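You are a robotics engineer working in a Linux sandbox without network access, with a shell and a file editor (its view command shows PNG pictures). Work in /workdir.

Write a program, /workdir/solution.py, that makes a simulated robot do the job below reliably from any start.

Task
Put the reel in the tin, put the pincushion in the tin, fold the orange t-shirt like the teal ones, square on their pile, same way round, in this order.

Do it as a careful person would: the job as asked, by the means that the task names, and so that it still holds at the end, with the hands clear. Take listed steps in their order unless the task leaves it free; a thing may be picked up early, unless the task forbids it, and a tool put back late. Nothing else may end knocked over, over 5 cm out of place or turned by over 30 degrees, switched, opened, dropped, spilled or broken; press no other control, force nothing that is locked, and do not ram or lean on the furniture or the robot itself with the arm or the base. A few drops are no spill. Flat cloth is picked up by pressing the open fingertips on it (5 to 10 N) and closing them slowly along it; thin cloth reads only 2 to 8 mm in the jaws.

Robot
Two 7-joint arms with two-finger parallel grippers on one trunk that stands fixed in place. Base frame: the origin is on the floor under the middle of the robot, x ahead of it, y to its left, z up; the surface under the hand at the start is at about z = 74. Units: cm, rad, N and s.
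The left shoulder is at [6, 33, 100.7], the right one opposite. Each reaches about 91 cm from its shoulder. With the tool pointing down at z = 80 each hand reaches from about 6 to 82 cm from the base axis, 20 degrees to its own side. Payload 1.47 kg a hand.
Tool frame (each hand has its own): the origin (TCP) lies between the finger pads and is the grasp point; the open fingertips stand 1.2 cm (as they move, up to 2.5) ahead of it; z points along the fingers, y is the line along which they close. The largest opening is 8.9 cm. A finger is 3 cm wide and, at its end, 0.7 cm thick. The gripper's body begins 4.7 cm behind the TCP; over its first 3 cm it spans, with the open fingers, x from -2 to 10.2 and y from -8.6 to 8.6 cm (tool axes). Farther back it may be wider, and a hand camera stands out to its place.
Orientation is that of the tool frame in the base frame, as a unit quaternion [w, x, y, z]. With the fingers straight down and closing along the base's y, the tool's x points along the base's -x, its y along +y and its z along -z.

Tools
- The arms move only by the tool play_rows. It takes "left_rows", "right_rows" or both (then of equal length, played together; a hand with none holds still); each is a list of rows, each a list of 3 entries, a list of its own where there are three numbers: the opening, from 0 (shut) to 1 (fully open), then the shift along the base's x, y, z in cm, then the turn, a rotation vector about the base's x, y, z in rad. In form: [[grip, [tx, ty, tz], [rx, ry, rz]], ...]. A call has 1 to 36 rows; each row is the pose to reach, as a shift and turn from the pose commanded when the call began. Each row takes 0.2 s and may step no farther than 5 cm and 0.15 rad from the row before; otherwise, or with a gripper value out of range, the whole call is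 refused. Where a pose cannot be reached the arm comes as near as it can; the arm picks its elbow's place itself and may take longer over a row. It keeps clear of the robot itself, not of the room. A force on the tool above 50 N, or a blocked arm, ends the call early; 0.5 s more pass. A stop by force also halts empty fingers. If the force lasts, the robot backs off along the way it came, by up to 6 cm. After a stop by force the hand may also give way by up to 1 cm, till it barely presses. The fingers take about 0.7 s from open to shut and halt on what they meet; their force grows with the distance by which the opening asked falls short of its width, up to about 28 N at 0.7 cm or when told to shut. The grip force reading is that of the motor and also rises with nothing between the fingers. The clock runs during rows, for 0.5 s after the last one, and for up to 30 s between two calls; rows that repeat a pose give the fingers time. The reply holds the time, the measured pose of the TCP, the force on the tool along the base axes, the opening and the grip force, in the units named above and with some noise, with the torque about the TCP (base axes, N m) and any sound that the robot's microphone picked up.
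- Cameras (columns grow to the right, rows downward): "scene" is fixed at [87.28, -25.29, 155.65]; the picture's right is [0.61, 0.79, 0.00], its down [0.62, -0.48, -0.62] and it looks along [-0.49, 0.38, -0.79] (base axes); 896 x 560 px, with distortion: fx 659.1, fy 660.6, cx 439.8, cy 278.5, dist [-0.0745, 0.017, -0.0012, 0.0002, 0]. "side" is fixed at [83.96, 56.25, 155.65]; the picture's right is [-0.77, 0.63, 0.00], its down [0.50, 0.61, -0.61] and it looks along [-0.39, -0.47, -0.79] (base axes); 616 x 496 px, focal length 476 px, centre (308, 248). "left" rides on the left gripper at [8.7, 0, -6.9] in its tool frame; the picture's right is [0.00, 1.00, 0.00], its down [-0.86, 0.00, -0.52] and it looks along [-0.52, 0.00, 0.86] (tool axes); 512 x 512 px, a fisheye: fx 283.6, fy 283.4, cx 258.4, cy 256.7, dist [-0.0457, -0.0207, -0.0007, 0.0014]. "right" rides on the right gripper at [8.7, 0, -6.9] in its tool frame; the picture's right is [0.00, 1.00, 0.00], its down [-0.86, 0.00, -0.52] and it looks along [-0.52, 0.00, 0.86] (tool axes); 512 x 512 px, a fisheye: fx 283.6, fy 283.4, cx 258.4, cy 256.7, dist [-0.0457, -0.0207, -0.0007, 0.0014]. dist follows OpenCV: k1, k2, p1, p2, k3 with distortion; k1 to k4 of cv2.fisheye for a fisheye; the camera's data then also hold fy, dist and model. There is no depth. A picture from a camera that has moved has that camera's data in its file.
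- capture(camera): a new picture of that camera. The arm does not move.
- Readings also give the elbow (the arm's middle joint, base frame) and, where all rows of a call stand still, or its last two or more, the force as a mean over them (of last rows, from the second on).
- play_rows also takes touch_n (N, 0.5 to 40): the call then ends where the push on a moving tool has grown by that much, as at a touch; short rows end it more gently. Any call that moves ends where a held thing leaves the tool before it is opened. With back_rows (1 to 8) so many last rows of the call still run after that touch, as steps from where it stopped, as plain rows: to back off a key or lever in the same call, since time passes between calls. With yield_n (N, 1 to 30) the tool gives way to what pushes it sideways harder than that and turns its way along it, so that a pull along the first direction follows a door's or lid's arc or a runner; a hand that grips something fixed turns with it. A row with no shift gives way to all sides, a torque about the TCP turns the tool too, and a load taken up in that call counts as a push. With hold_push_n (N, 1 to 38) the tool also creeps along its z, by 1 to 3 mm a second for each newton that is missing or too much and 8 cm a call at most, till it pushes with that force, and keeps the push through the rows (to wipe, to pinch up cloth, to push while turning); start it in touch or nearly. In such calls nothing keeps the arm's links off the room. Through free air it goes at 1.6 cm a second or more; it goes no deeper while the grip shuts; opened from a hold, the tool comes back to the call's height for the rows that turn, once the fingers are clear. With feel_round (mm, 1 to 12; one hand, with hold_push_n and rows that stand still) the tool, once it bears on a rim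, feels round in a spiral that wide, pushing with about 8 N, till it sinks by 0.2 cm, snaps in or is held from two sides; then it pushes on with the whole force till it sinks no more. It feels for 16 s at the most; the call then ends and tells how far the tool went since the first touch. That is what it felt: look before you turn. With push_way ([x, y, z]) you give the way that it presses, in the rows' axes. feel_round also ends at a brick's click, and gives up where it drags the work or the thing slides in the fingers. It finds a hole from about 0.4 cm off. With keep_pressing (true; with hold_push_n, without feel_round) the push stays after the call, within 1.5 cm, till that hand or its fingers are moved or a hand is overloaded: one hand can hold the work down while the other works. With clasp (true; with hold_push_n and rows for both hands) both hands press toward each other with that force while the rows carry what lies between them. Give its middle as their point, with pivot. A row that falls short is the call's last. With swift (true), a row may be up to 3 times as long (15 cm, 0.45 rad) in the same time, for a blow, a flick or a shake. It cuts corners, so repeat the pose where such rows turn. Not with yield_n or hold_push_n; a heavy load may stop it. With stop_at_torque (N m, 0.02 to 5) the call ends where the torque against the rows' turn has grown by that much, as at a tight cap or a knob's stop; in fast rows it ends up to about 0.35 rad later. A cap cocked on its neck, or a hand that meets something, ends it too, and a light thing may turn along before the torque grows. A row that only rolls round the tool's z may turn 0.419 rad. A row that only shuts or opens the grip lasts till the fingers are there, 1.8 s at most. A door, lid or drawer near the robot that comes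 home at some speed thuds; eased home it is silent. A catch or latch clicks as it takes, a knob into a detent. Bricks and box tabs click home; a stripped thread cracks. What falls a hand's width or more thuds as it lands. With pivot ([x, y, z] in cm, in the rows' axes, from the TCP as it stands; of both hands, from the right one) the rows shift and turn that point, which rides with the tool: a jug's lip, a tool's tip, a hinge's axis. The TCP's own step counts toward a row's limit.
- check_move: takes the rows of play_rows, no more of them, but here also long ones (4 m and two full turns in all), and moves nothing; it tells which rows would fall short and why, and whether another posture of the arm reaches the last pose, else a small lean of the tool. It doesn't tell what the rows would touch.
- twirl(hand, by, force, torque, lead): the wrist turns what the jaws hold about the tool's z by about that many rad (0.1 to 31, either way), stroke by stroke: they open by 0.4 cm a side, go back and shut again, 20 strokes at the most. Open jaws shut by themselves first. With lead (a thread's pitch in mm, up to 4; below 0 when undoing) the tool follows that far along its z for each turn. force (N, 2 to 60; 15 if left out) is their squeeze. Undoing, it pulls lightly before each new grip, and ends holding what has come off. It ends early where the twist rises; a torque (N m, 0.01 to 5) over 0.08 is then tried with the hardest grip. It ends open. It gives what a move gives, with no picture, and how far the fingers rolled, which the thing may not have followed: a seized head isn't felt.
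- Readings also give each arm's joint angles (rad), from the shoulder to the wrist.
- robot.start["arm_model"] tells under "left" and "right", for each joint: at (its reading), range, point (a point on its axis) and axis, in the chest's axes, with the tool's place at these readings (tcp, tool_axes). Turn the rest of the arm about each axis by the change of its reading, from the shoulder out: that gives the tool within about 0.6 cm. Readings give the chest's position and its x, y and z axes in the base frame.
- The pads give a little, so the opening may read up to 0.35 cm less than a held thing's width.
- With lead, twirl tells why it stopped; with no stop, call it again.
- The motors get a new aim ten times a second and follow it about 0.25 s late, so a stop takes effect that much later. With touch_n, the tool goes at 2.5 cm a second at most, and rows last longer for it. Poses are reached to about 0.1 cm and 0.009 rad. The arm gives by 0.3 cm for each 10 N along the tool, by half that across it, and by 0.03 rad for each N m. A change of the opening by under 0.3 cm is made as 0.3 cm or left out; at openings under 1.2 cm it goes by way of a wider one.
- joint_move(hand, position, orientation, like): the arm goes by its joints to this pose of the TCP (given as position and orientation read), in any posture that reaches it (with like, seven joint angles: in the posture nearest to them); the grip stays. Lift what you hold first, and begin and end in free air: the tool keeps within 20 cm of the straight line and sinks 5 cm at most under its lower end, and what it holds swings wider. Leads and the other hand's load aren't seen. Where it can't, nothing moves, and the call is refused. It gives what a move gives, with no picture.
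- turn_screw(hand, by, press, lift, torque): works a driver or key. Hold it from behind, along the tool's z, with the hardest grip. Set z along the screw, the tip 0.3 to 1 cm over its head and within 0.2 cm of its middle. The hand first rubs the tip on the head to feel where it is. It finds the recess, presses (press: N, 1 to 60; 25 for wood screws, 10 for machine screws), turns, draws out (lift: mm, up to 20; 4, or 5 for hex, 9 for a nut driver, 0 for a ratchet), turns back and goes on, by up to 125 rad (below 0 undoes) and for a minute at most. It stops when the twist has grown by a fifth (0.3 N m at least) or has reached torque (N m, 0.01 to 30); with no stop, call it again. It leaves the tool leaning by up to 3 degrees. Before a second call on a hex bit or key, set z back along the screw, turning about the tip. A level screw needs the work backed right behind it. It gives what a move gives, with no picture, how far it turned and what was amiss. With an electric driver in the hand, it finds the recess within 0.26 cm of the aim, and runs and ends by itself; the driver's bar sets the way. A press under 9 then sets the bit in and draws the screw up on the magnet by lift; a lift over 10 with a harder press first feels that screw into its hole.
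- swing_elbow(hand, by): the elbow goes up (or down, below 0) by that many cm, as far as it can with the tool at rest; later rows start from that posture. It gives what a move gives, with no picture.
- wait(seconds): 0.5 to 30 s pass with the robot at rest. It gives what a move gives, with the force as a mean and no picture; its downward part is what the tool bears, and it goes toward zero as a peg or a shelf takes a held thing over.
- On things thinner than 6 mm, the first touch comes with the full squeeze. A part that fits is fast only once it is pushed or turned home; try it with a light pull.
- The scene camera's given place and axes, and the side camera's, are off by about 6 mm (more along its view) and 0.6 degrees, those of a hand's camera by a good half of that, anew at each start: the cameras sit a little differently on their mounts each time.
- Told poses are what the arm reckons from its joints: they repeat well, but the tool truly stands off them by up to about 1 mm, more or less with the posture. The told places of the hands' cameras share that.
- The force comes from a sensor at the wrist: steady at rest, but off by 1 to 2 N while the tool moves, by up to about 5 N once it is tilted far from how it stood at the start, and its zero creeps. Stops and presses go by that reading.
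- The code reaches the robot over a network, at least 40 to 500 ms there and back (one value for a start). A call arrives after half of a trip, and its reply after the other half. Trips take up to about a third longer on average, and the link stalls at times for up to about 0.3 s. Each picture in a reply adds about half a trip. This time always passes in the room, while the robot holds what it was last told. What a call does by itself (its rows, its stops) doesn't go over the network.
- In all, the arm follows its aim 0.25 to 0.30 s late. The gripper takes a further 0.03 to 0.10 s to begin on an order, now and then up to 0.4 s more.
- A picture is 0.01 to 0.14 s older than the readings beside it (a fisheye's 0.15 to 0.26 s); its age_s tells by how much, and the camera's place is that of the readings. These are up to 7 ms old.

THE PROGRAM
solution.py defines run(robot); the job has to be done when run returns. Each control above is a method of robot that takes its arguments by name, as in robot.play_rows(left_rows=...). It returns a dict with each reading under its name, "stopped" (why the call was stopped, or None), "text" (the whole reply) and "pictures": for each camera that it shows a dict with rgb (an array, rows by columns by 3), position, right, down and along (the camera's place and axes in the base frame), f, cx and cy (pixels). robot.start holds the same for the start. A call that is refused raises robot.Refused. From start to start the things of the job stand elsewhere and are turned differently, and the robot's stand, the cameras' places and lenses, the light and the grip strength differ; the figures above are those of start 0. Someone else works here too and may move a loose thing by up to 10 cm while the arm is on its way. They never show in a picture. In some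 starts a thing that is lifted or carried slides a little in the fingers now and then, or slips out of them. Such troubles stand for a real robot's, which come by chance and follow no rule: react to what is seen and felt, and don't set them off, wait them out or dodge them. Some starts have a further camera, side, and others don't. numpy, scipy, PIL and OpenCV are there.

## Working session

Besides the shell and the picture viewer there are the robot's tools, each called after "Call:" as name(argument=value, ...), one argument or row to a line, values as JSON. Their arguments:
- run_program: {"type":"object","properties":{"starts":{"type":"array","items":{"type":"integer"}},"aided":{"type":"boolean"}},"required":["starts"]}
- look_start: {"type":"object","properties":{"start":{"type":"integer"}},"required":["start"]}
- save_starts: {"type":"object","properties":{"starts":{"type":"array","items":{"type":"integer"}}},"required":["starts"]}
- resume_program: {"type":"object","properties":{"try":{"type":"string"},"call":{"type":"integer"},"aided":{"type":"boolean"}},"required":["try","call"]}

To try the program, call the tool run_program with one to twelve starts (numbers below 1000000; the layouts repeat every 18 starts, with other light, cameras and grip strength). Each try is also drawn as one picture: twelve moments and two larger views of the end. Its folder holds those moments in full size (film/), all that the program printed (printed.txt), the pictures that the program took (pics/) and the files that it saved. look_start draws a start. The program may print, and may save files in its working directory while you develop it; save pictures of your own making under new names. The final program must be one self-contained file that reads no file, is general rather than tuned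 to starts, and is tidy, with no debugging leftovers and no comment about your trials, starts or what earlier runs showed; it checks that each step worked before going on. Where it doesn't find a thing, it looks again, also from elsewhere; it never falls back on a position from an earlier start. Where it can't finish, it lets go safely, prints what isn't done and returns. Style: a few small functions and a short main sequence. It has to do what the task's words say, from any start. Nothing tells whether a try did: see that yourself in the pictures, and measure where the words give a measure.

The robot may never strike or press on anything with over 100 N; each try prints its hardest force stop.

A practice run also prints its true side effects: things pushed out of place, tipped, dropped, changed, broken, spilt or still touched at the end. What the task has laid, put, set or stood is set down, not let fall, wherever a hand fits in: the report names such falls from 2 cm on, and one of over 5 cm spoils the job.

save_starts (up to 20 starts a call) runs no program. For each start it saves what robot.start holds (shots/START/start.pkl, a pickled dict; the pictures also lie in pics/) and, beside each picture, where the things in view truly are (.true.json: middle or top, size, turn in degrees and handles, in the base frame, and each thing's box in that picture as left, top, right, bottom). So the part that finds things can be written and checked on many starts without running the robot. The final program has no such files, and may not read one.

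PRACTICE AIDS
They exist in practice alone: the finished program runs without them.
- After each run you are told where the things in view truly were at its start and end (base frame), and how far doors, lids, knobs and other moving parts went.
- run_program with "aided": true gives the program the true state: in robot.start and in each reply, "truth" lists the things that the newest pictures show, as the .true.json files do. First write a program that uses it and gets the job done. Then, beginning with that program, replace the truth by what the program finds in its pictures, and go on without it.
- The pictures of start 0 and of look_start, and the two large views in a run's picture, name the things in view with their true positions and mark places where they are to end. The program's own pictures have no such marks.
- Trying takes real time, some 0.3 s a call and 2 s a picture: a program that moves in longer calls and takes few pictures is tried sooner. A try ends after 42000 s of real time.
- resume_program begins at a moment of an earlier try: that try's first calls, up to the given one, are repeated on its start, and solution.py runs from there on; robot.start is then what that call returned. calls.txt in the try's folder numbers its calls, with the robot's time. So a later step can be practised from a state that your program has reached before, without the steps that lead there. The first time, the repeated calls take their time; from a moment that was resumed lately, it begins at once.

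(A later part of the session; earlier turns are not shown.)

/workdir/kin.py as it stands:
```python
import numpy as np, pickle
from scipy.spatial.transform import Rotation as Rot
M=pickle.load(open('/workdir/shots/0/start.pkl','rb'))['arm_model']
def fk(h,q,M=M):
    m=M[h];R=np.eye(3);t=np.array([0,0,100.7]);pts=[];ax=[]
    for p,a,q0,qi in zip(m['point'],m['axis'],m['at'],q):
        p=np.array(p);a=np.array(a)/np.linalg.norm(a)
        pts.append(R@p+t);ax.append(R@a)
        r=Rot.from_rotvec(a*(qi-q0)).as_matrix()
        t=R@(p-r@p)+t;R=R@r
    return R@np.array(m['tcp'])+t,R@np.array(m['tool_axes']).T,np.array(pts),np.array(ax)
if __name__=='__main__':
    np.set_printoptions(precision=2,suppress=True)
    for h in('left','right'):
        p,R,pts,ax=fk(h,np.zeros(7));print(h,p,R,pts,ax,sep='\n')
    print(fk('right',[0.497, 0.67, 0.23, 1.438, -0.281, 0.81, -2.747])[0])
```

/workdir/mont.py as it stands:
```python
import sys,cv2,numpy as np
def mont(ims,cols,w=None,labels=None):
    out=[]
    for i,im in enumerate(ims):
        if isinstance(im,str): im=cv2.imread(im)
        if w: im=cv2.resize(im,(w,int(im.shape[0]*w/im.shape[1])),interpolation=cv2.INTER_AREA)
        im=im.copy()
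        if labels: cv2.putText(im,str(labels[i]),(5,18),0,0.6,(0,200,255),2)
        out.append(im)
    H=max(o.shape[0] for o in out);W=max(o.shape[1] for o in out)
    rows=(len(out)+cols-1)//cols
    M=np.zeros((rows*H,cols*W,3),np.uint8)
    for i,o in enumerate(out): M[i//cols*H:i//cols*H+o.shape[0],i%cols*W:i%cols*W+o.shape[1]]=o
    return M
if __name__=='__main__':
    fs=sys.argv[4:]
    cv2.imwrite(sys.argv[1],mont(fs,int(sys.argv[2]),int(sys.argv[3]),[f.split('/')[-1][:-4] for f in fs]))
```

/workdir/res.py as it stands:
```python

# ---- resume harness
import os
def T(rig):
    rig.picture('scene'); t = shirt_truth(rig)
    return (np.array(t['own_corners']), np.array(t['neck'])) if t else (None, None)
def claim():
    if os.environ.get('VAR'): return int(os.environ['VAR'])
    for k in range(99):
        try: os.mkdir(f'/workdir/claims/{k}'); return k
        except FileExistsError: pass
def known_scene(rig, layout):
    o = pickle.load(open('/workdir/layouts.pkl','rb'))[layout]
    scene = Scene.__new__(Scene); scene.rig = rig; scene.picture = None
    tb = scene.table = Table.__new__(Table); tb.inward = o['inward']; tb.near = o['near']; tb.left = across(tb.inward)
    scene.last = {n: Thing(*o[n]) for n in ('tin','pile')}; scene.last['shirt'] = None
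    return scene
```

View /workdir/view/a.png

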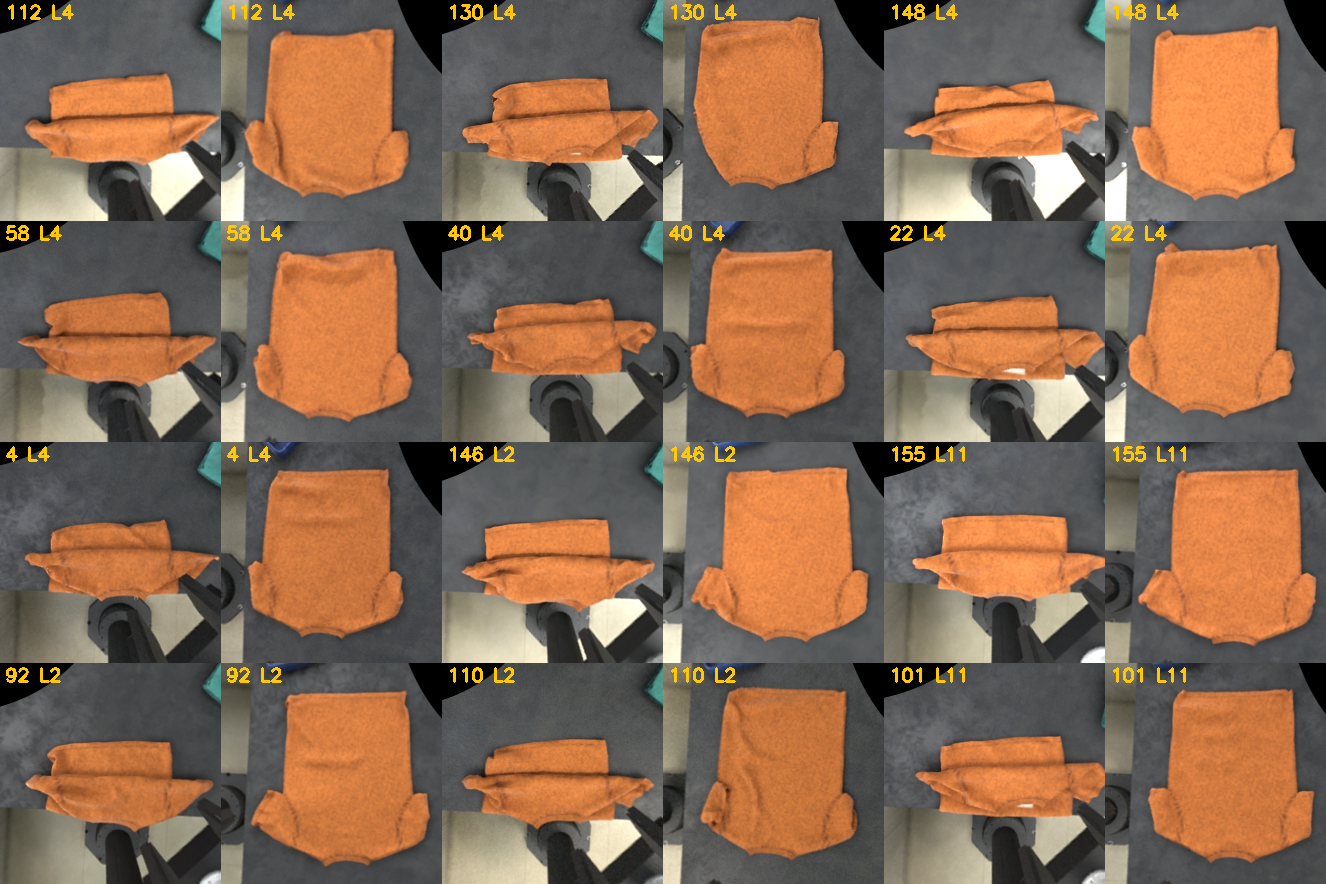

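```bash
cd /workdir; for s in 130; do awk '{d=$2-p;p=$2; if($1>=98&&$1<=200) printf "%s%s:%.1f ", ($4=="capture"?"\n[C":($4=="play_rows"?"":$4)),$1,d}' runs/025_start$s/calls.txt; echo; done; cat fake.py
```

```text
98:5.5 99:1.5 100:1.5 101:6.9 102:4.5 103:2.5 104:6.3 
[C105:0.3 106:3.5 107:1.5 108:1.4 109:1.9 110:2.1 111:2.5 112:1.5 113:1.9 114:2.9 115:2.4 116:1.9 
[C117:0.1 118:3.2 119:1.5 120:1.5 121:2.4 122:2.8 123:3.0 124:1.5 125:1.5 126:2.3 127:2.4 128:3.2 
[C129:0.1 130:2.3 131:1.1 132:1.8 133:0.8 134:1.5 135:1.1 136:2.9 
[C137:0.2 138:5.6 swing_elbow139:1.6 140:1.5 141:1.4 142:2.7 143:1.5 144:4.5 145:3.1 146:7.7 
[C147:0.1 148:3.6 
[C149:0.2 150:4.9 
[C151:0.1 152:2.8 
[C153:0.1 154:2.7 
[C155:0.2 156:2.1 
[C157:0.1 158:4.0 
[C159:0.2 160:3.6 
[C161:0.1 162:4.6 
[C163:0.2 164:3.0 165:0.9 
[C166:0.3 167:3.2 
[C168:0.1 169:5.5 
[C170:0.1 171:4.8 
[C172:0.1 173:4.5 174:3.3 175:8.5 176:1.9 
[C177:0.1 178:6.1 179:2.6 180:5.1 181:1.1 
[C182:0.2 183:1.7 
[C184:0.1 185:2.8 186:8.0 187:0.9 188:1.7 189:7.2 
[C190:0.2 191:5.4 192:1.5 193:1.7 194:7.0 195:4.3 196:2.6 197:6.3 
[C198:0.2 199:1.4 
[C200:0.2 
"""offline stand-in: DLS IK, synthetic pictures of flat polygons"""
import numpy as np, pickle, cv2, copy
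from scipy.spatial.transform import Rotation as Rot
import kin
LIM=np.array(kin.M['left']['range'])
def ik(h,q,p,R,iters=12):
    q=np.array(q,float)
    for i in range(iters):
        t,A,pts,ax=kin.fk(h,q)
        e=np.r_[(p-t)/100,.3*Rot.from_matrix(R@A.T).as_rotvec()]
        J=np.r_[np.cross(ax,(t-pts)/100).T,.3*ax.T]
        Ji=J.T@np.linalg.inv(J@J.T+2e-4*np.eye(6))
        g=np.zeros(7);g[2]=-.03*q[2]
        near=np.maximum(q-(LIM[:,1]-.4),0)+np.minimum(q-(LIM[:,0]+.4),0);g-=.3*near
        d=Ji@e+(np.eye(7)-Ji@J)@g
        q=np.clip(q+d*min(1,.25/abs(d).max()),LIM[:,0],LIM[:,1])
        if i>2 and np.linalg.norm(e)<5e-4:break
    t,A,pts,ax=kin.fk(h,q)
    return q,np.linalg.norm(t-p),Rot.from_matrix(R@A.T).magnitude()
def seg(a,b,c,d):
    s=np.linspace(0,1,9)[:,None];P=a+(b-a)*s;Q=c+(d-c)*s
    return np.linalg.norm(P[:,None]-Q[None],axis=-1).min()
def links(h,q):
    t,A,pts,ax=kin.fk(h,q);w=t-24.7*A[:,2]-7.6*(pts[6]-pts[5]-((pts[6]-pts[5])@A[:,2])*A[:,2])/7.6
    el=pts[3];f=t-24.7*A[:,2]
    return [(pts[1],el,6),(el,pts[5],5),(pts[5],f,5),(f,t-6*A[:,2],5.5),(t-6*A[:,2],t,2.5),(t-7*A[:,2],t-7*A[:,2]+10*A[:,0],2.5)]
class Fake:
    class Refused(Exception):pass
    def __init__(s,i,verbose=True):
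        D=pickle.load(open(f'/workdir/shots/{i}/start.pkl','rb'));s.start=D;s.v=verbose
        s.q={h:np.array(D[h+'_joint angles']) for h in('left','right')};s.g={h:1. for h in s.q};s.t=0;s.held=.3;s.paint=None;s.truth=None;s.bad=[]
        s.cmd={h:kin.fk(h,s.q[h])[:2] for h in s.q}
    def read(s,text=''):
        r={'clock':s.t,'stopped':None,'text':text,'truth':s.truth,'pictures':{}}
        for h in s.q:
            t,A,pts,ax=kin.fk(h,s.q[h])
            r.update({h+'_position':t.tolist(),h+'_orientation':np.roll(Rot.from_matrix(A).as_quat(),1).tolist(),h+'_opening':max(s.g[h]*8.88,s.held),h+'_contact_force':[0,0,0],h+'_joint angles':s.q[h].tolist(),h+'_elbow':pts[3].tolist(),h+'_finger_force':0})
        return r
    def play_rows(s,left_rows=None,right_rows=None,**o):
        rows={h:r for h,r in(('left',left_rows),('right',right_rows)) if r};n=len(next(iter(rows.values())));assert 1<=n<=36 and all(len(r)==n for r in rows.values())
        base=dict(s.cmd);msg=[];Q={h:[] for h in rows};dmin=(99,);k3=3 if o.get('swift') else 1
        for k in range(n):
            for h,r in rows.items():
                g,d,w=r[k];p=base[h][0]+d;R=Rot.from_rotvec(w).as_matrix()@base[h][1]
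                assert np.linalg.norm(p-s.cmd[h][0])<=5.001*k3,'step';assert Rot.from_matrix(R@s.cmd[h][1].T).magnitude()<=.1501*k3,'turn'
                q,ep,er=ik(h,s.q[h],p,R,25);jump=abs(q-s.q[h]).max();s.q[h]=q;s.cmd[h]=(p,R);s.g[h]=g;Q[h].append(q)
                if ep>.5 or er>.04:msg.append(f'{h} short row {k} {ep:.1f} {er:.2f}')
                if jump>.5:msg.append(f'{h} jump {jump:.1f} row {k}')
            A,B=links('left',s.q['left']),links('right',s.q['right'])
            dmin=min(dmin,min((seg(a,b,c,d)-r1-r2,i,j,k) for i,(a,b,r1) in enumerate(A) for j,(c,d,r2) in enumerate(B)))
        s.t+=.2*n+.5
        if msg and __import__('os').environ.get('Q'): print({h:np.round(Q[h],1) for h in Q})
        for h in rows:
            q=np.array(Q[h])
            if abs(q[:,2]).max()>.8 or q[:,3].max()>2.8 or q[:,5].min()<-1 or abs(q[:,4]).max()>1.5 or abs(q[:,6]).max()>2.7:
                msg.append(f'{h} q3 {abs(q[:,2]).max():.1f} q4 {q[:,3].max():.2f} q5 {abs(q[:,4]).max():.1f} q6 {q[:,5].min():.1f} q7 {abs(q[:,6]).max():.1f}')
        if dmin[0]<1.5:msg.append(f'arms {dmin[0]:.0f} L{dmin[1]} R{dmin[2]} row{dmin[3]}')
        return s.read('\n'.join('!! '+m for m in msg[:2]+msg[2:][-2:]))
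    def joint_move(s,hand,position,orientation,like=None):
        R=Rot.from_quat(np.roll(orientation,-1)).as_matrix();s.q[hand]=ik(hand,like,np.array(position),R,50)[0];s.cmd[hand]=(np.array(position),R);s.t+=3;return s.read()
    def swing_elbow(s,hand,by): s.t+=1;return s.read('!! swing')
    def wait(s,seconds): s.t+=seconds;return s.read()
    def capture(s,camera):
        c=dict(s.start['pictures'][camera])
        if camera in s.q:
            t,A,_,_=kin.fk(camera,s.q[camera]);c.update(position=(t+A@[8.7,0,-6.9]).tolist(),right=(A@[0,1,0]).tolist(),down=(A@[-.857,0,-.515]).tolist(),along=(A@[-.515,0,.857]).tolist())
        im=np.full_like(c['rgb'],70)
        from cam import project
        for P,col in (s.paint() if s.paint else []):
            P=np.array(P,float);P=np.concatenate([np.linspace(a,b,12) for a,b in zip(P,np.roll(P,-1,0))]);u,v=project(c,P);ok=u>-900
            if ok.sum()>2:cv2.fillPoly(im,[np.stack([u,v],1)[ok].round().astype('i4')],col)
        c['rgb']=im;return {'pictures':{camera:c},'truth':s.truth,'text':''}
```

```bash
cd /workdir && ls && wc -l src/*.py && cat build.sh && md5sum solution.py old/final025.py
```

```text
build.sh
cam.py
claims
col.py
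dry.py
dryres.py
exp.py
fake.py
fin.py
flats.py
h1.py
h2.py
h3.py
h4.py
h5.py
kin.py
lay.py
layouts.pkl
layouts.py
lib0.py
lib1.py
log.txt
mont.py
old
ortho.py
pics
post.py
res.py
runs
seq.py
seq2.py
seq3.py
shots
solution.py
src
st2.py
stage.py
start0
t.py
t2.py
t25.py
t26.py
t3.py
tcr.py
tf.py
tf2.py
tf3.py
tf4.py
tneck.py
tr.py
tr2.py
ttab.py
tv.py
twb.py
twb2.py
twb3.py
twb4.py
v76.py
view
which.py
  347 src/a_motion.py
  209 src/b_vision.py
  167 src/c_tin.py
  271 src/d_shape.py
   91 src/dbg.py
  275 src/e_air.py
  177 src/f_fold.py
   72 src/g_pile.py
   62 src/z_main.py
 1671 total
#!/bin/bash
# build.sh exp|res|dbg|final
cd /workdir
if [ "$1" = exp ]; then cat src/[a-z]_*.py which.py src/dbg.py exp.py > solution.py
elif [ "$1" = res ]; then cat src/[a-z]_*.py which.py src/dbg.py res.py exp.py > solution.py; rm -rf claims; mkdir claims; chmod 777 claims
elif [ "$1" = dbg ]; then cat src/[a-z]_*.py src/dbg.py > solution.py
else cat src/[a-z]_*.py > solution.py; fi
python3 -c "import ast;ast.parse(open('/workdir/solution.py').read())"
557896455b357f9620ca271fcf860f1f  solution.py
557896455b357f9620ca271fcf860f1f  old/final025.py
```

```bash
cd /workdir && cat src/a_motion.py src/e_air.py
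```

```text
"""Put the reel and the pincushion in the tin, then fold the orange t-shirt onto the teal pile.

Lengths are in cm in the base frame; tilts and rolls are in degrees.
"""
from contextlib import suppress
from itertools import product

import cv2
import numpy as np
from scipy import ndimage
from scipy.optimize import least_squares
from scipy.spatial.transform import Rotation as Rot

HANDS = ('left', 'right')
OTHER = {'left': 'right', 'right': 'left'}
SIDE = {'left': 1, 'right': -1}
SHOULDER = {h: np.array([6., 33. * SIDE[h], 100.7]) for h in HANDS}
UP = np.array([0., 0., 1.])
TABLE = 74.          # height of the table top
OPEN = 8.88          # widest opening of the jaws
TIPS = 2.4           # how far nearly shut fingertips stand ahead of the TCP
REACH = 63.          # farthest that the wrist is taken from the shoulder


class Failed(Exception):
    """A step didn't work."""


# ---------------------------------------------------------------- geometry

def unit(v):
    v = np.asarray(v, float)
    return v / (np.linalg.norm(v) + 1e-12)


def at(p, z):
    return np.array([p[0], p[1], z], float)


def level(v):
    return unit(at(v, 0))


def across(v):
    """The level direction a quarter turn to the left of v."""
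    return level([-v[1], v[0]])


def turned(v, degrees):
    return Rot.from_rotvec(UP * np.radians(degrees)).apply(v)


def angle(a, b):
    """By how many degrees the level direction b lies to the left of a."""
    return np.degrees(np.arctan2(across(a) @ b, level(a) @ b))


def gap(a, b):
    return float(np.hypot(a[0] - b[0], a[1] - b[1]))


def outward(hand, p):
    return level(at(p, 0) - SHOULDER[hand])


def nearest_hand(*points):
    return min(HANDS, key=lambda h: max(gap(p, SHOULDER[h]) for p in points))


def handiest(*points):
    """The hand that is least stretched or cramped at the points."""
    return min(HANDS, key=lambda h: max(abs(gap(p, SHOULDER[h]) - 55) for p in points))


def wrist_axes(hand, p, z):
    """Tool axes for the direction z with the last joint in mid range: camera outside or on top."""
    x = unit(np.cross(z, across(outward(hand, p - 24.7 * z))))
    return np.stack([x, np.cross(z, x), z], 1)


def wrist(hand, p, z):
    """The wrist's place as seen from the shoulder."""
    return p - 24.7 * z - 7.6 * wrist_axes(hand, p, z)[:, 0] - SHOULDER[hand]


def lean(way, tilt):
    return np.sin(np.radians(tilt)) * level(way) - np.cos(np.radians(tilt)) * UP


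def at_ease(hand, p, z):
    """Whether the arm is neither stretched nor cramped with the tool at p, pointing along z."""
    w = wrist(hand, p, z)
    return 28 < np.linalg.norm(w) < REACH and w @ outward(hand, p) > 22


def least_tilt(hand, p, way, wish=0):
    """The lean toward way that is nearest to wish and leaves the arm at ease, or None."""
    tilts = sorted(range(-44, 91, 2), key=lambda t: abs(t - wish))
    return next((tilt for tilt in tilts if at_ease(hand, p, lean(way, tilt))), None)


def rolled(hand, p, z, roll):
    return Rot.from_matrix(wrist_axes(hand, p, z)) * Rot.from_rotvec([0, 0, np.radians(roll)])


def roll_of(hand, p, turn):
    axes = turn.as_matrix()
    x = wrist_axes(hand, p, axes[:, 2]).T @ axes[:, 0]
    return np.degrees(np.arctan2(x[1], x[0]))


def facing(hand, p, tilt=0):
    """Tool orientation at p that leans away from the shoulder by tilt, or as the reach needs it."""
    needed = least_tilt(hand, p, outward(hand, p), tilt)
    if needed is None:
        needed = 60 if gap(p, SHOULDER[hand]) > 50 else -44
    return rolled(hand, p, lean(outward(hand, p), needed), 0)


def squared(hand, p, camera, way, tilt=0):
    """Orientation with the camera on the given side, leaning toward way by tilt or as the reach needs it."""
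    needed = least_tilt(hand, p, way, tilt)
    if needed is None:
        return None
    z = lean(way, needed)
    x = Rot.from_rotvec(across(way) * -np.radians(needed)).apply(level(camera))
    return Rot.from_matrix(np.stack([x, np.cross(z, x), z], 1))


def beside(hand, p, closing):
    """The camera's side, away from the shoulder, for jaws that close along the given line."""
    return across(closing) * (1 if across(closing) @ outward(hand, p) >= 0 else -1)


def upright(hand, p, closing, tilt=0):
    """Orientation with both fingertips level, closing along the given line, leaning only for reach."""
    way = beside(hand, p, closing)
    return squared(hand, p, way, way, tilt)


def slanted(hand, p, camera, scoop=0, paired=False):
    """Orientation with its x near the camera's way and the tool pointing to the left of that by about scoop, or None.

    Paired with the other hand, the wrist never leans toward it.
    """
    camera, side, wish = level(camera), across(camera), np.degrees(np.arcsin(unit(camera)[2]))
    tilts = [tilt for tilt in range(-24, 71, 3) if not paired or (tilt - wish) * camera[1] * SIDE[hand] < 1]
    for slope, tilt in sorted(product(range(-60, 61, 3), tilts), key=lambda t: 2.5 * abs(t[0] - scoop) + abs(t[1] - wish)):
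        down = lean(side, slope)
        z = np.cos(np.radians(tilt)) * down + np.sin(np.radians(tilt)) * camera
        if at_ease(hand, p, z):
            y = np.cross(down, camera)
            return Rot.from_matrix(np.stack([np.cross(y, z), y, z], 1))
    return None


def in_reach(hand, p, turn):
    """The pose, leant outward about the fingertips if the arm would not reach it otherwise."""
    tips, nudge = p + TIPS * turn.apply(UP), Rot.from_rotvec(across(outward(hand, p)) * -.02)
    for _ in range(50):
        stretch = [np.linalg.norm(wrist(hand, p, t.apply(UP))) for t in (turn, nudge * turn)]
        if stretch[0] < REACH + .5 or stretch[1] > stretch[0]:
            break
        turn = nudge * turn
        p = tips - TIPS * turn.apply(UP)
    return p, turn


def tips_at(p, turn, clearance):
    """The TCP's place when the nearly shut fingertips are so far above the table at p."""
    x, y, z = turn.as_matrix().T
    knuckles = .6 + 5.8 * abs(y[2]) - 7 * abs(z[2])
    return at(p, TABLE + max(clearance + .8 * abs(x[2]) + .7 * abs(y[2]), knuckles)) - TIPS * z


def carrying(hand, p, clearance, camera):
    """A waypoint with the fingertips so far above p, or as near as they get, and the camera on the given side."""
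    way = outward(hand, p)
    for back in range(40):
        turn = squared(hand, at(p - back * way, TABLE + clearance + TIPS), camera, way)
        if turn is not None:
            return tips_at(p - back * way, turn, clearance), turn, None
    raise Failed('a place is out of reach')


def touching(hand, p, clearance, camera, scoop=0, paired=False):
    """Like carrying, but with both fingertips level, or the left-pointing slope given by scoop, where reach allows."""
    turn = slanted(hand, at(p, TABLE + clearance + TIPS), camera, scoop, paired)
    return carrying(hand, p, clearance, camera) if turn is None else (tips_at(p, turn, clearance), turn, None)


def elbow_up(hand, p, tilt):
    """Joint angles for p with the elbow on top and the tool leaning outward."""
    way = outward(hand, p)
    w = wrist(hand, p, lean(way, tilt))
    upper, fore = 29.77, 35.13
    bend = np.arccos(np.clip((w @ w - upper ** 2 - fore ** 2) / (2 * upper * fore), -1, 1))
    q2 = np.arctan2(w @ way, w[2]) - np.arctan2(fore * np.sin(bend), upper + fore * np.cos(bend)) - .177
    q4 = bend + .4
    return [-SIDE[hand] * np.arctan2(way[1], way[0]), q2, 0., q4, 0., np.pi - np.radians(tilt) - q2 - q4, 0.]


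def between(hand, a, b, t):
    """The pose at the share t of the way from a to b, with lean and roll blended as the arm sees them."""
    def plane(p):
        return np.stack([outward(hand, p), across(outward(hand, p)), UP], 1)

    p = a[0] + (b[0] - a[0]) * t
    za, zb = (plane(pose[0]).T @ pose[1].apply(UP) for pose in (a, b))
    ra, rb = roll_of(hand, a[0], a[1]), roll_of(hand, b[0], b[1])
    return p, rolled(hand, p, plane(p) @ unit(za + (zb - za) * t), ra + (rb - ra) * t), a[2] + (b[2] - a[2]) * t


# ---------------------------------------------------------------- the robot

def colour_curves(rgb):
    """Curves that take a hand camera's tint out, judged by the gripper's white body and its open fingers."""
    patches = rgb[485:505, 200:312], np.hstack([rgb[345:385, 118:140], rgb[345:385, 378:400]])
    tint = np.sqrt(np.prod([patch.mean((0, 1)) + 1 for patch in patches], axis=0))
    gains = np.clip(tint.mean() / tint * (1.01, 1.01, .98), .75, 1.33)
    curves = [np.interp(range(256), (0, 238, 255), (0, 238 * gain, 255)) for gain in gains]
    return np.dstack(curves).clip(0, 255).round().astype('u1')


class Rig:
    """Moves the hands through waypoints (place, orientation, opening in cm); None keeps a value."""

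    def __init__(self, robot):
        self.robot = robot
        self.state = dict(robot.start)
        self.jaws = {h: self.opening(h) for h in HANDS}
        self.curves = {h: colour_curves(robot.start['pictures'][h]['rgb']) for h in HANDS}

    def call(self, tool, **arguments):
        reply = getattr(self.robot, tool)(**arguments)
        self.state.update(reply)
        return reply

    def place(self, hand):
        return np.array(self.state[hand + '_position'], float)

    def turn(self, hand):
        return Rot.from_quat(np.roll(self.state[hand + '_orientation'], -1))

    def opening(self, hand):
        return self.state[hand + '_opening']

    def force(self, hand):
        return np.array(self.state[hand + '_contact_force'], float)

    def picture(self, hand, fresh=True):
        """A new picture of a hand's camera, or that of the start, in true colours."""
        picture = (self.call('capture', camera=hand) if fresh else self.robot.start)['pictures'][hand]
        rgb = cv2.LUT(np.ascontiguousarray(picture['rgb'], 'u1'), self.curves[hand])
        return dict(picture, rgb=rgb, jaws=self.opening(hand))

    def unwind(self):
        """Take both empty hands by the joints to where their elbows are up and their wrists in mid range."""
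        low = [hand for hand in HANDS if self.place(hand)[2] < TABLE + 20]
        if low:
            self.move({hand: (at(self.place(hand), TABLE + 22), None, None) for hand in low})
        for hand in HANDS:
            p = np.array([48., 27. * SIDE[hand], 108.])
            turn = rolled(hand, p, lean(outward(hand, p), 24), 0)
            self.call('joint_move', hand=hand, position=p.tolist(), orientation=np.roll(turn.as_quat(), 1).tolist(),
                      like=[float(q) for q in elbow_up(hand, p, 24)])

    def untwist(self, busy=()):
        """Unwind if an upper arm has turned so far that its elbow could swing out; an arm that withdraws does so sooner."""
        twisted = [abs(self.state[hand + '_joint angles'][2]) > (1.5 if hand in busy else .65) for hand in HANDS]
        if any(twisted) and all(self.jaws.values()):
            with suppress(self.robot.Refused):
                self.unwind()

    def raise_elbow(self, hand):
        """Bring the elbow back on top if it has drifted to a side."""
        way = level(wrist(hand, self.place(hand), self.turn(hand).apply(UP)))
        if abs((np.array(self.state[hand + '_elbow']) - SHOULDER[hand]) @ across(way)) > 8:
            self.call('swing_elbow', hand=hand, by=10)

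    def _rows(self, ways, step, turn):
        now = {h: (self.place(h), self.turn(h), self.jaws[h]) for h in ways}
        poses = {h: [now[h]] for h in ways}
        for k in range(max(map(len, ways.values()))):
            aims, count = {}, 1
            for hand, way in ways.items():
                point = way[k] if k < len(way) else (None, None, None)
                p, aim, jaws = (old if new is None else new for old, new in zip(now[hand], point))
                aims[hand] = (*in_reach(hand, p, aim), jaws)
                count = max(count, *point[3:], int(np.ceil(np.linalg.norm(aims[hand][0] - now[hand][0]) / step)))
            for _ in range(8):
                legs = {h: [now[h]] + [between(h, now[h], aims[h], (i + 1) / count) for i in range(count)] for h in ways}
                widest = max((b[1] * a[1].inv()).magnitude() for leg in legs.values() for a, b in zip(leg, leg[1:]))
                if widest <= turn:
                    break
                count = min(max(count + 1, int(count * widest / turn)), 72)
            for hand in ways:
                poses[hand] += legs[hand][1:]
            now = aims
        return poses

    def move(self, ways, step=4.8, **options):
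        """Play the waypoints of one or both hands; a fourth entry is a leg's least number of rows.

        Returns True if the hands got there without a stop.
        """
        ways = {h: way if isinstance(way, list) else [way] for h, way in ways.items()}
        poses = self._rows(ways, step, .43 if options.get('swift') else .143)
        for first in range(0, max(map(len, poses.values())) - 1, 36):
            rows = {}
            for hand, path in poses.items():
                p0, turn0, _ = path[first]
                part = path[first + 1:first + 37]
                rows[hand + '_rows'] = [[float(np.clip(jaws / OPEN, 0, 1)), (p - p0).tolist(),
                                         (turn * turn0.inv()).as_rotvec().tolist()] for p, turn, jaws in part]
                self.jaws[hand] = part[-1][2]
            if self.call('play_rows', **rows, **options)['stopped']:
                return False
        return all(np.linalg.norm(self.place(h) - poses[h][-1][0]) < 1.5 for h in ways)

    def travel(self, hand, p, turn, jaws=None):
        """Waypoints that take a hand to p over everything on the table."""
        here, safe = self.place(hand), TABLE + 15
        way = [(at(here, safe), None, None)] if here[2] < safe - 2 and gap(here, p) > 4 else []
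        if p[2] < safe - 2 and gap(here, p) > 4:
            way.append((at(p, safe), turn, jaws))
        return way + [(p, turn, jaws)]

    def rest(self, hand):
        """Waypoints that take a hand out of the other's way."""
        p = np.array([37., 36. if hand == 'left' else -44., 120.])
        return self.travel(hand, p, facing(hand, p), OPEN)

    def reach(self, aims):
        """Take hands to their aims (place, orientation, opening); a hand without one, which is empty, makes room."""
        self.untwist(aims)
        ways = {hand: self.travel(hand, *aim) for hand, aim in aims.items()}
        for hand, aim in aims.items():
            other = OTHER[hand]
            if other not in aims and gap(self.place(other), self.rest(other)[-1][0]) > 5:
                ways[other] = self.rest(other)
                if gap(self.place(other), aim[0]) < 35:
                    ways[hand] = [(None, None, None)] * len(ways[other]) + ways[hand]
        arrived = self.move(ways)
        for hand in ways:
            self.raise_elbow(hand)
        return arrived


# ---------------------------------------------------------------- holding cloth

def has_cloth(rig, *hands):
    return all(.06 < rig.opening(hand) < 1.8 for hand in hands)


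def pinch(rig, grips, depth, scoop=0):
    """Gather an edge of the cloth with one or both hands; grips gives each (edge point, inward way, camera's side).

    The inner finger pins the cloth so far from its edge while the outer one, lower by the scoop, sweeps up to it.
    """
    width, starts, ends = depth + 1.9, {}, {}
    for hand, (edge, inward, camera) in grips.items():
        p, turn, _ = touching(hand, edge + depth * inward, -.05, camera, scoop * np.sign(across(camera) @ inward), scoop > 0)
        ends[hand] = p + UP * width / 2 * abs(turn.apply([0, 1, 0])[2])
        starts[hand] = ends[hand] - inward * width / 2, turn
    rig.reach({hand: (p + 5 * UP, turn, width) for hand, (p, turn) in starts.items()})
    free = {hand: rig.force(hand)[2] for hand in grips}
    rig.move({hand: [(p + UP, None, None, 2), (p, None, None, 2)] for hand, (p, _) in starts.items()})
    closing = {}
    for hand, (p, _) in starts.items():
        z = rig.place(hand)[2] - np.clip((7 - rig.force(hand)[2] + free[hand]) / 22, -.6, .4)
        closing[hand] = [(at(p, z), None, None), (at(ends[hand], z), None, 0, 3)]
    rig.move(closing)
    if not has_cloth(rig, *grips):
        let_go(rig, {hand: -inward * 2 for hand, (_, inward, _) in grips.items()})
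        return False
    return True


def let_go(rig, sweeps, width=3.2):
    """Open the hands, sweep each along its vector so that the gathered edge lies down, and rise."""
    ways = {}
    for hand, sweep in sweeps.items():
        p = rig.place(hand) + UP * width / 2 * abs(rig.turn(hand).apply([0, 1, 0])[2])
        rows = 1 + int(np.linalg.norm(sweep) / 2)
        ways[hand] = [(p, None, width), (p + sweep, None, None, rows), (p + sweep + 9 * UP, None, None)]
    rig.move(ways, step=3.6)


def spread(frame, span, cameras, path):
    """Waypoints for both hands, span apart across the frame, from (along, clearance) pairs."""
    return {hand: [carrying(hand, frame.spot(along, SIDE[hand] * span / 2), clearance, cameras[hand])
                   for along, clearance in path] for hand in HANDS}


# ---------------------------------------------------------------- opening the shirt by its sleeves

HANG = np.array([59., 17., 131.])     # where the left hand holds the shirt up
HANG_WAY = np.array([-.47, .88, 0.])  # where the held tip points then, so that the other sleeve hangs toward the right hand


def find_flap(scene, toward=None):
    """The flap that sticks out farthest from the heap, or toward a given side: its middle and the way it points."""
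    heap = scene.find('shirt')
    view = Map(scene.picture, at(heap.middle, TABLE + 1), 36, .2)
    mask = see_shirt(view, scene.table.covers(view.points))
    cloth, blunt = view.points[mask], view.points[view.morph(mask, cv2.MORPH_OPEN, 5 if toward is None else 2.5)]
    tip = blunt[(np.linalg.norm(blunt - cloth.mean(0), axis=1) if toward is None else blunt @ toward).argmax()]
    flap = cloth[np.linalg.norm(cloth - tip, axis=1) < (6 if toward is None else 4.2)].mean(0)
    return flap, level(unit(tip - flap) + unit(tip - cloth.mean(0)))


def take_flap(rig, p, way):
    """Grip a flap across, with the left hand if it can; returns the hand and whether the tip is on the camera's side."""
    rated = []
    for hand, side, twist in product(HANDS, (1, -1), (0, 15, -15, 30, -30)):
        camera = side * turned(way, twist)
        turn = squared(hand, at(p, TABLE + 6), camera, beside(hand, p, across(camera)))
        if turn is not None:
            strain = tilt_of(turn) + max(abs(roll_of(hand, p, turn)) - 125, 0) + 20 * (side != SIDE[hand])
            rated.append((strain + .8 * abs(twist) + 55 * (hand == 'right'), hand, side, turn))
    if not rated:
        raise Failed('the shirt is out of reach')
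    _, hand, side, turn = min(rated, key=lambda r: r[0])
    slant = turn.apply(UP) @ way
    low = tips_at(p + way * (.7 + 2 * max(slant, 0)), turn, .3 - .3 * abs(slant))
    rig.reach({hand: (low + 6 * UP, turn, 5.6)})
    rig.move({hand: [(low + 1.5 * UP, None, None, 2), (low, None, None, 3), (None, None, 0)]})
    return hand, side


def rise(rig, hand):
    """A waypoint that lifts the shirt off the table."""
    here = rig.place(hand)
    return carrying(hand, here - 6 * outward(hand, here), 38, rig.turn(hand).apply([1, 0, 0]) + 1e-3 * outward(hand, here))


def pass_flap(rig, scene, lane, side):
    """Lay the flap that the right hand holds within the left hand's reach, pointing to the table's edge."""
    inward, spot = scene.table.inward, lane.spot(HEM_DEPTH - 8)
    camera = -side * inward
    rig.move({'right': [rise(rig, 'right'), carrying('right', spot + 30 * inward, 42, camera),
                        carrying('right', spot + 5 * inward, 8, camera), carrying('right', spot, .5, camera),
                        (None, None, 5.), carrying('right', spot, 9, camera)]})
    scene.last['shirt'] = Thing(spot + 14 * inward, inward, 36, 18)


def take_sleeve(rig, scene, lane, toward):
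    """Get the heap's outermost flap into the left hand; returns whether its tip is on the camera's side."""
    for _ in range(5):
        hand, side = take_flap(rig, *find_flap(scene, toward))
        if not has_cloth(rig, hand):
            let_go(rig, {hand: 0 * UP}, 5.6)
        elif hand == 'left':
            return side
        else:
            pass_flap(rig, scene, lane, side)
            toward = -scene.table.inward
    raise Failed('the shirt could not be picked up')


def side_look(target, z, back, tilt=58, jaws=OPEN):
    """The right hand's pose at height z that points at the target from so far away."""
    p = at(target - back * outward('right', target), z)
    return p, rolled('right', p, lean(outward('right', p), tilt), 0), jaws


def lowest_ray(picture, top, ahead):
    """The line of sight to the hanging shirt that dips most steeply in the direction ahead, or None."""
    view = Map(picture, top - 42 * UP, 28, .15, rows=-UP, columns=across(ahead))
    found = view.blobs(view.morph(view.colour('orange'), cv2.MORPH_OPEN, .6), 8)
    if not found:
        return None
    cloth = view.points[found[0]]
    low = cloth[cloth[:, 2] < cloth[:, 2].min() + .4]
    return unit(low[np.linalg.norm(low - low[low[:, 2].argmin()], axis=1) < 4].mean(0) - picture['position'])


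def lowest_tip(rig, top):
    """The lowest tip of the shirt that hangs from top, from two looks of the right hand side by side; or None."""
    ahead, eyes, rays = turned(outward('right', top), -15), [], []
    p, turn, _ = side_look(top, 92, 14, 63)
    for shift in (-7, 7):
        rig.move({'right': [(p + shift * across(ahead), turn, OPEN), (None, None, None)]})
        picture = rig.picture('right')
        eyes.append(np.array(picture['position']))
        rays.append(lowest_ray(picture, top, ahead))
        if rays[-1] is None:
            return None
    far = np.linalg.lstsq(np.stack([rays[0], -rays[1]], 1), eyes[1] - eyes[0], rcond=None)[0]
    a, b = (eye + f * ray for eye, f, ray in zip(eyes, far, rays))
    return (a + b) / 2 if np.linalg.norm(a - b) < 2.5 and gap(a, top) < 15 and a[2] > TABLE + 6 else None


def take_other_sleeve(rig, side):
    """Hold the shirt up with the left hand and grip its lowest tip with the right one."""
    top = HANG - 8 * HANG_WAY - 4 * outward('left', HANG)
    turn = squared('left', HANG, side * HANG_WAY, outward('left', HANG))
    rig.move({'left': [rise(rig, 'left'), (HANG, turn, None), (None, None, None, 2)],
              'right': [(None, None, OPEN), side_look(top - 7 * across(outward('right', top)), 92, 17)]})
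    for attempt in range(4):
        if not has_cloth(rig, 'left'):
            break
        tip = lowest_tip(rig, top)
        if tip is None:
            rig.move({'left': (HANG - 5 * UP, None, None)})
        else:
            z = tip[2] + 2 + .6 * attempt
            rig.move({'right': [side_look(tip, z + 1.5, 8, 70, 5.), side_look(tip, z, -.3, 71, 5.), (None, None, 0)]}, step=4)
            if has_cloth(rig, *HANDS):
                return True
            rig.move({'right': [(None, None, 5.), side_look(tip, z, 9, 68)]})
    return False


def open_by_sleeves(rig, scene, lane, toward):
    """Take the shirt by both sleeves and lay it down with its hem flat and away from the robot.

    A stretched arm will have to lean over its sleeve to reach the hem, so it leaves that nearer to the table's edge.
    """
    table, side = scene.table, take_sleeve(rig, scene, lane, toward)
    if not take_other_sleeve(rig, side):
        rig.move({'right': rig.rest('right')})
        put_down(rig, scene)
        return False
    span = np.linalg.norm(np.subtract(*[rig.place(h) + 1.5 * rig.turn(h).apply(UP) for h in HANDS])) + 3
    frame = Frame(lane.spot(HEM_DEPTH, 2.5), table.inward)
    far = next((d for d in range(31, 0, -1) if stretch(frame.moved(d).reversed(), 0, span) < 88), 0)
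    near = np.clip(far - 26, -3, 4)
    cameras = {'left': side * table.left, 'right': table.left}
    ways = spread(frame, span, cameras, [(far, 37), (far, 28), (near, 14), (near / 2 + 4, 10)])
    for hand, way in ways.items():
        spot = frame.spot(9, SIDE[hand] * span / 2)
        nearer = np.interp(gap(spot, SHOULDER[hand]), (68, 79), (0, 3.5))
        way.append(carrying(hand, spot - nearer * frame.way, 1.5, cameras[hand]))
    rig.move(ways, step=4.2)
    let_go(rig, {hand: table.left * SIDE[hand] for hand in HANDS}, 3.5)
    return True


# ---------------------------------------------------------------- laying it flat by its hem

def hem_corners(cloth, rim, ahead):
    """The ends of the cloth's straight far edge, for the left and the right hand; None if it is no hem."""
    def on_edge(way):
        return np.sum(rim @ way > (cloth @ way).max() - 1.2)

    frame = Frame(cloth.mean(0), max((turned(ahead, a) for a in range(-36, 37, 2)), key=on_edge))
    q = frame.local(cloth)
    far = q[q[:, 0] > q[:, 0].max() - 3.]
    sides = np.sort(far[:, 1])
    run = max(np.split(sides, np.flatnonzero(np.diff(sides) > 1) + 1), key=np.ptp)
    if not 27 < np.ptp(run) < 33.8:
        return None
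    return {hand: frame.spot(extent(frame, cloth, frame.way, end - 2.5 * SIDE[hand]), end)
            for hand, end in (('left', run[-1]), ('right', run[0]))}


def lay_by_hem(rig, table, corners, now, lane):
    """Lift the shirt by the corners of its hem, so that it hangs open, and lay it collar first in the lane.

    A collar that comes down on the table, not at its edge, needs a longer pull to draw the shirt smooth.
    """
    hem = Frame((corners['left'] + corners['right']) / 2, -across(corners['left'] - corners['right']))
    insets = {h: np.interp(gap(corners[h], SHOULDER[h]), (74, 86), (2, 1.2)) for h in HANDS}
    if not pinch(rig, {h: (corners[h] - insets[h] * hem.way, -SIDE[h] * hem.left, hem.way) for h in HANDS}, 2.8):
        return False
    span = min(gap(*corners.values()) - 3.6, 26.4)
    pull = 45.5 if table.depth(lane.spot(45)) > 6 else 43
    lifted, start = now.moved(43).reversed(), lane.moved(2 + pull + shortfall(lane)).reversed()
    ways = spread(hem, span, dict.fromkeys(HANDS, hem.way), [(-4, 10)])
    for frame in (lifted.toward(start, share) for share in np.linspace(0, 1, 4)):
        for hand, way in spread(frame, span, dict.fromkeys(HANDS, frame.way), [(0, 46)]).items():
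            ways[hand] += way
    rig.move(ways, step=4.6)
    rig.move(spread(start, span, dict.fromkeys(HANDS, start.way), [(0, 39), (pull - 13, 4), (pull, .8)]), step=4)
    let_go(rig, dict.fromkeys(HANDS, 0 * UP), 4.4)
    return True


def lies_flat(scene, frame, cloth, rim):
    """Whether the shirt lies face down with its body smooth and its shoulders out."""
    q = frame.local(rim)
    body = np.abs(outside(FLAT, q[q[:, 0] < 22]))
    view = Map(scene.picture, frame.spot(24), 14, .3)
    shoulders = [extent(frame, cloth, frame.way, side, 2) for side in (-6, 6)]
    out = all(along > 39 or scene.table.depth(frame.spot(along, side)) < 1 for along, side in zip(shoulders, (-6, 6)))
    return len(body) > 60 and np.percentile(body, 85) < 2 and out and view.area(view.colour('yellow')) < 10


def aim_at_collar(table, frame, cloth):
    """The frame turned about the hem's middle to run through the collar, if that lies smooth on the table."""
    def unlike(middle):
        rest = ends - np.interp(np.abs(sides - middle), FLAT[:4:-1, 1], FLAT[:4:-1, 0])
        return np.std(rest - np.polyval(np.polyfit(sides, rest, 1), sides))

    sides = np.arange(-11, 11.1, .4)
    ends = np.array([extent(frame, cloth, frame.way, side, .25) for side in sides]).clip(0)
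    middle = min(np.arange(-3.5, 3.6, .1), key=unlike)
    clear = unlike(middle) < .35 and table.depth(frame.spot(44)) > 3
    return Frame(frame.origin, frame.spot(44, middle) - frame.origin) if clear else frame


def lay_out(rig, scene, first, lane):
    """Bring the shirt from its heap to lie flat and face down in the lane; returns its frame and its points."""
    now, toward, laid = None, None, False
    for _ in range(8):
        if now is None:
            now = first if open_by_sleeves(rig, scene, first, toward) else None
            toward, laid = scene.table.left, False
            continue
        cloth, rim = look_at_cloth(scene, now.spot(24 if laid else 29), 48 if laid else 40)
        if laid:
            frame = fit(FLAT, rim, lane.moved(shortfall(lane)))
            if lies_flat(scene, frame, cloth, rim):
                return aim_at_collar(scene.table, frame, cloth), cloth
        corners = hem_corners(cloth, rim, -now.way)
        if corners is None:
            now = None
        elif lay_by_hem(rig, scene.table, corners, now, lane):
            now, laid = lane, True
    raise Failed('the shirt could not be laid out flat')
```

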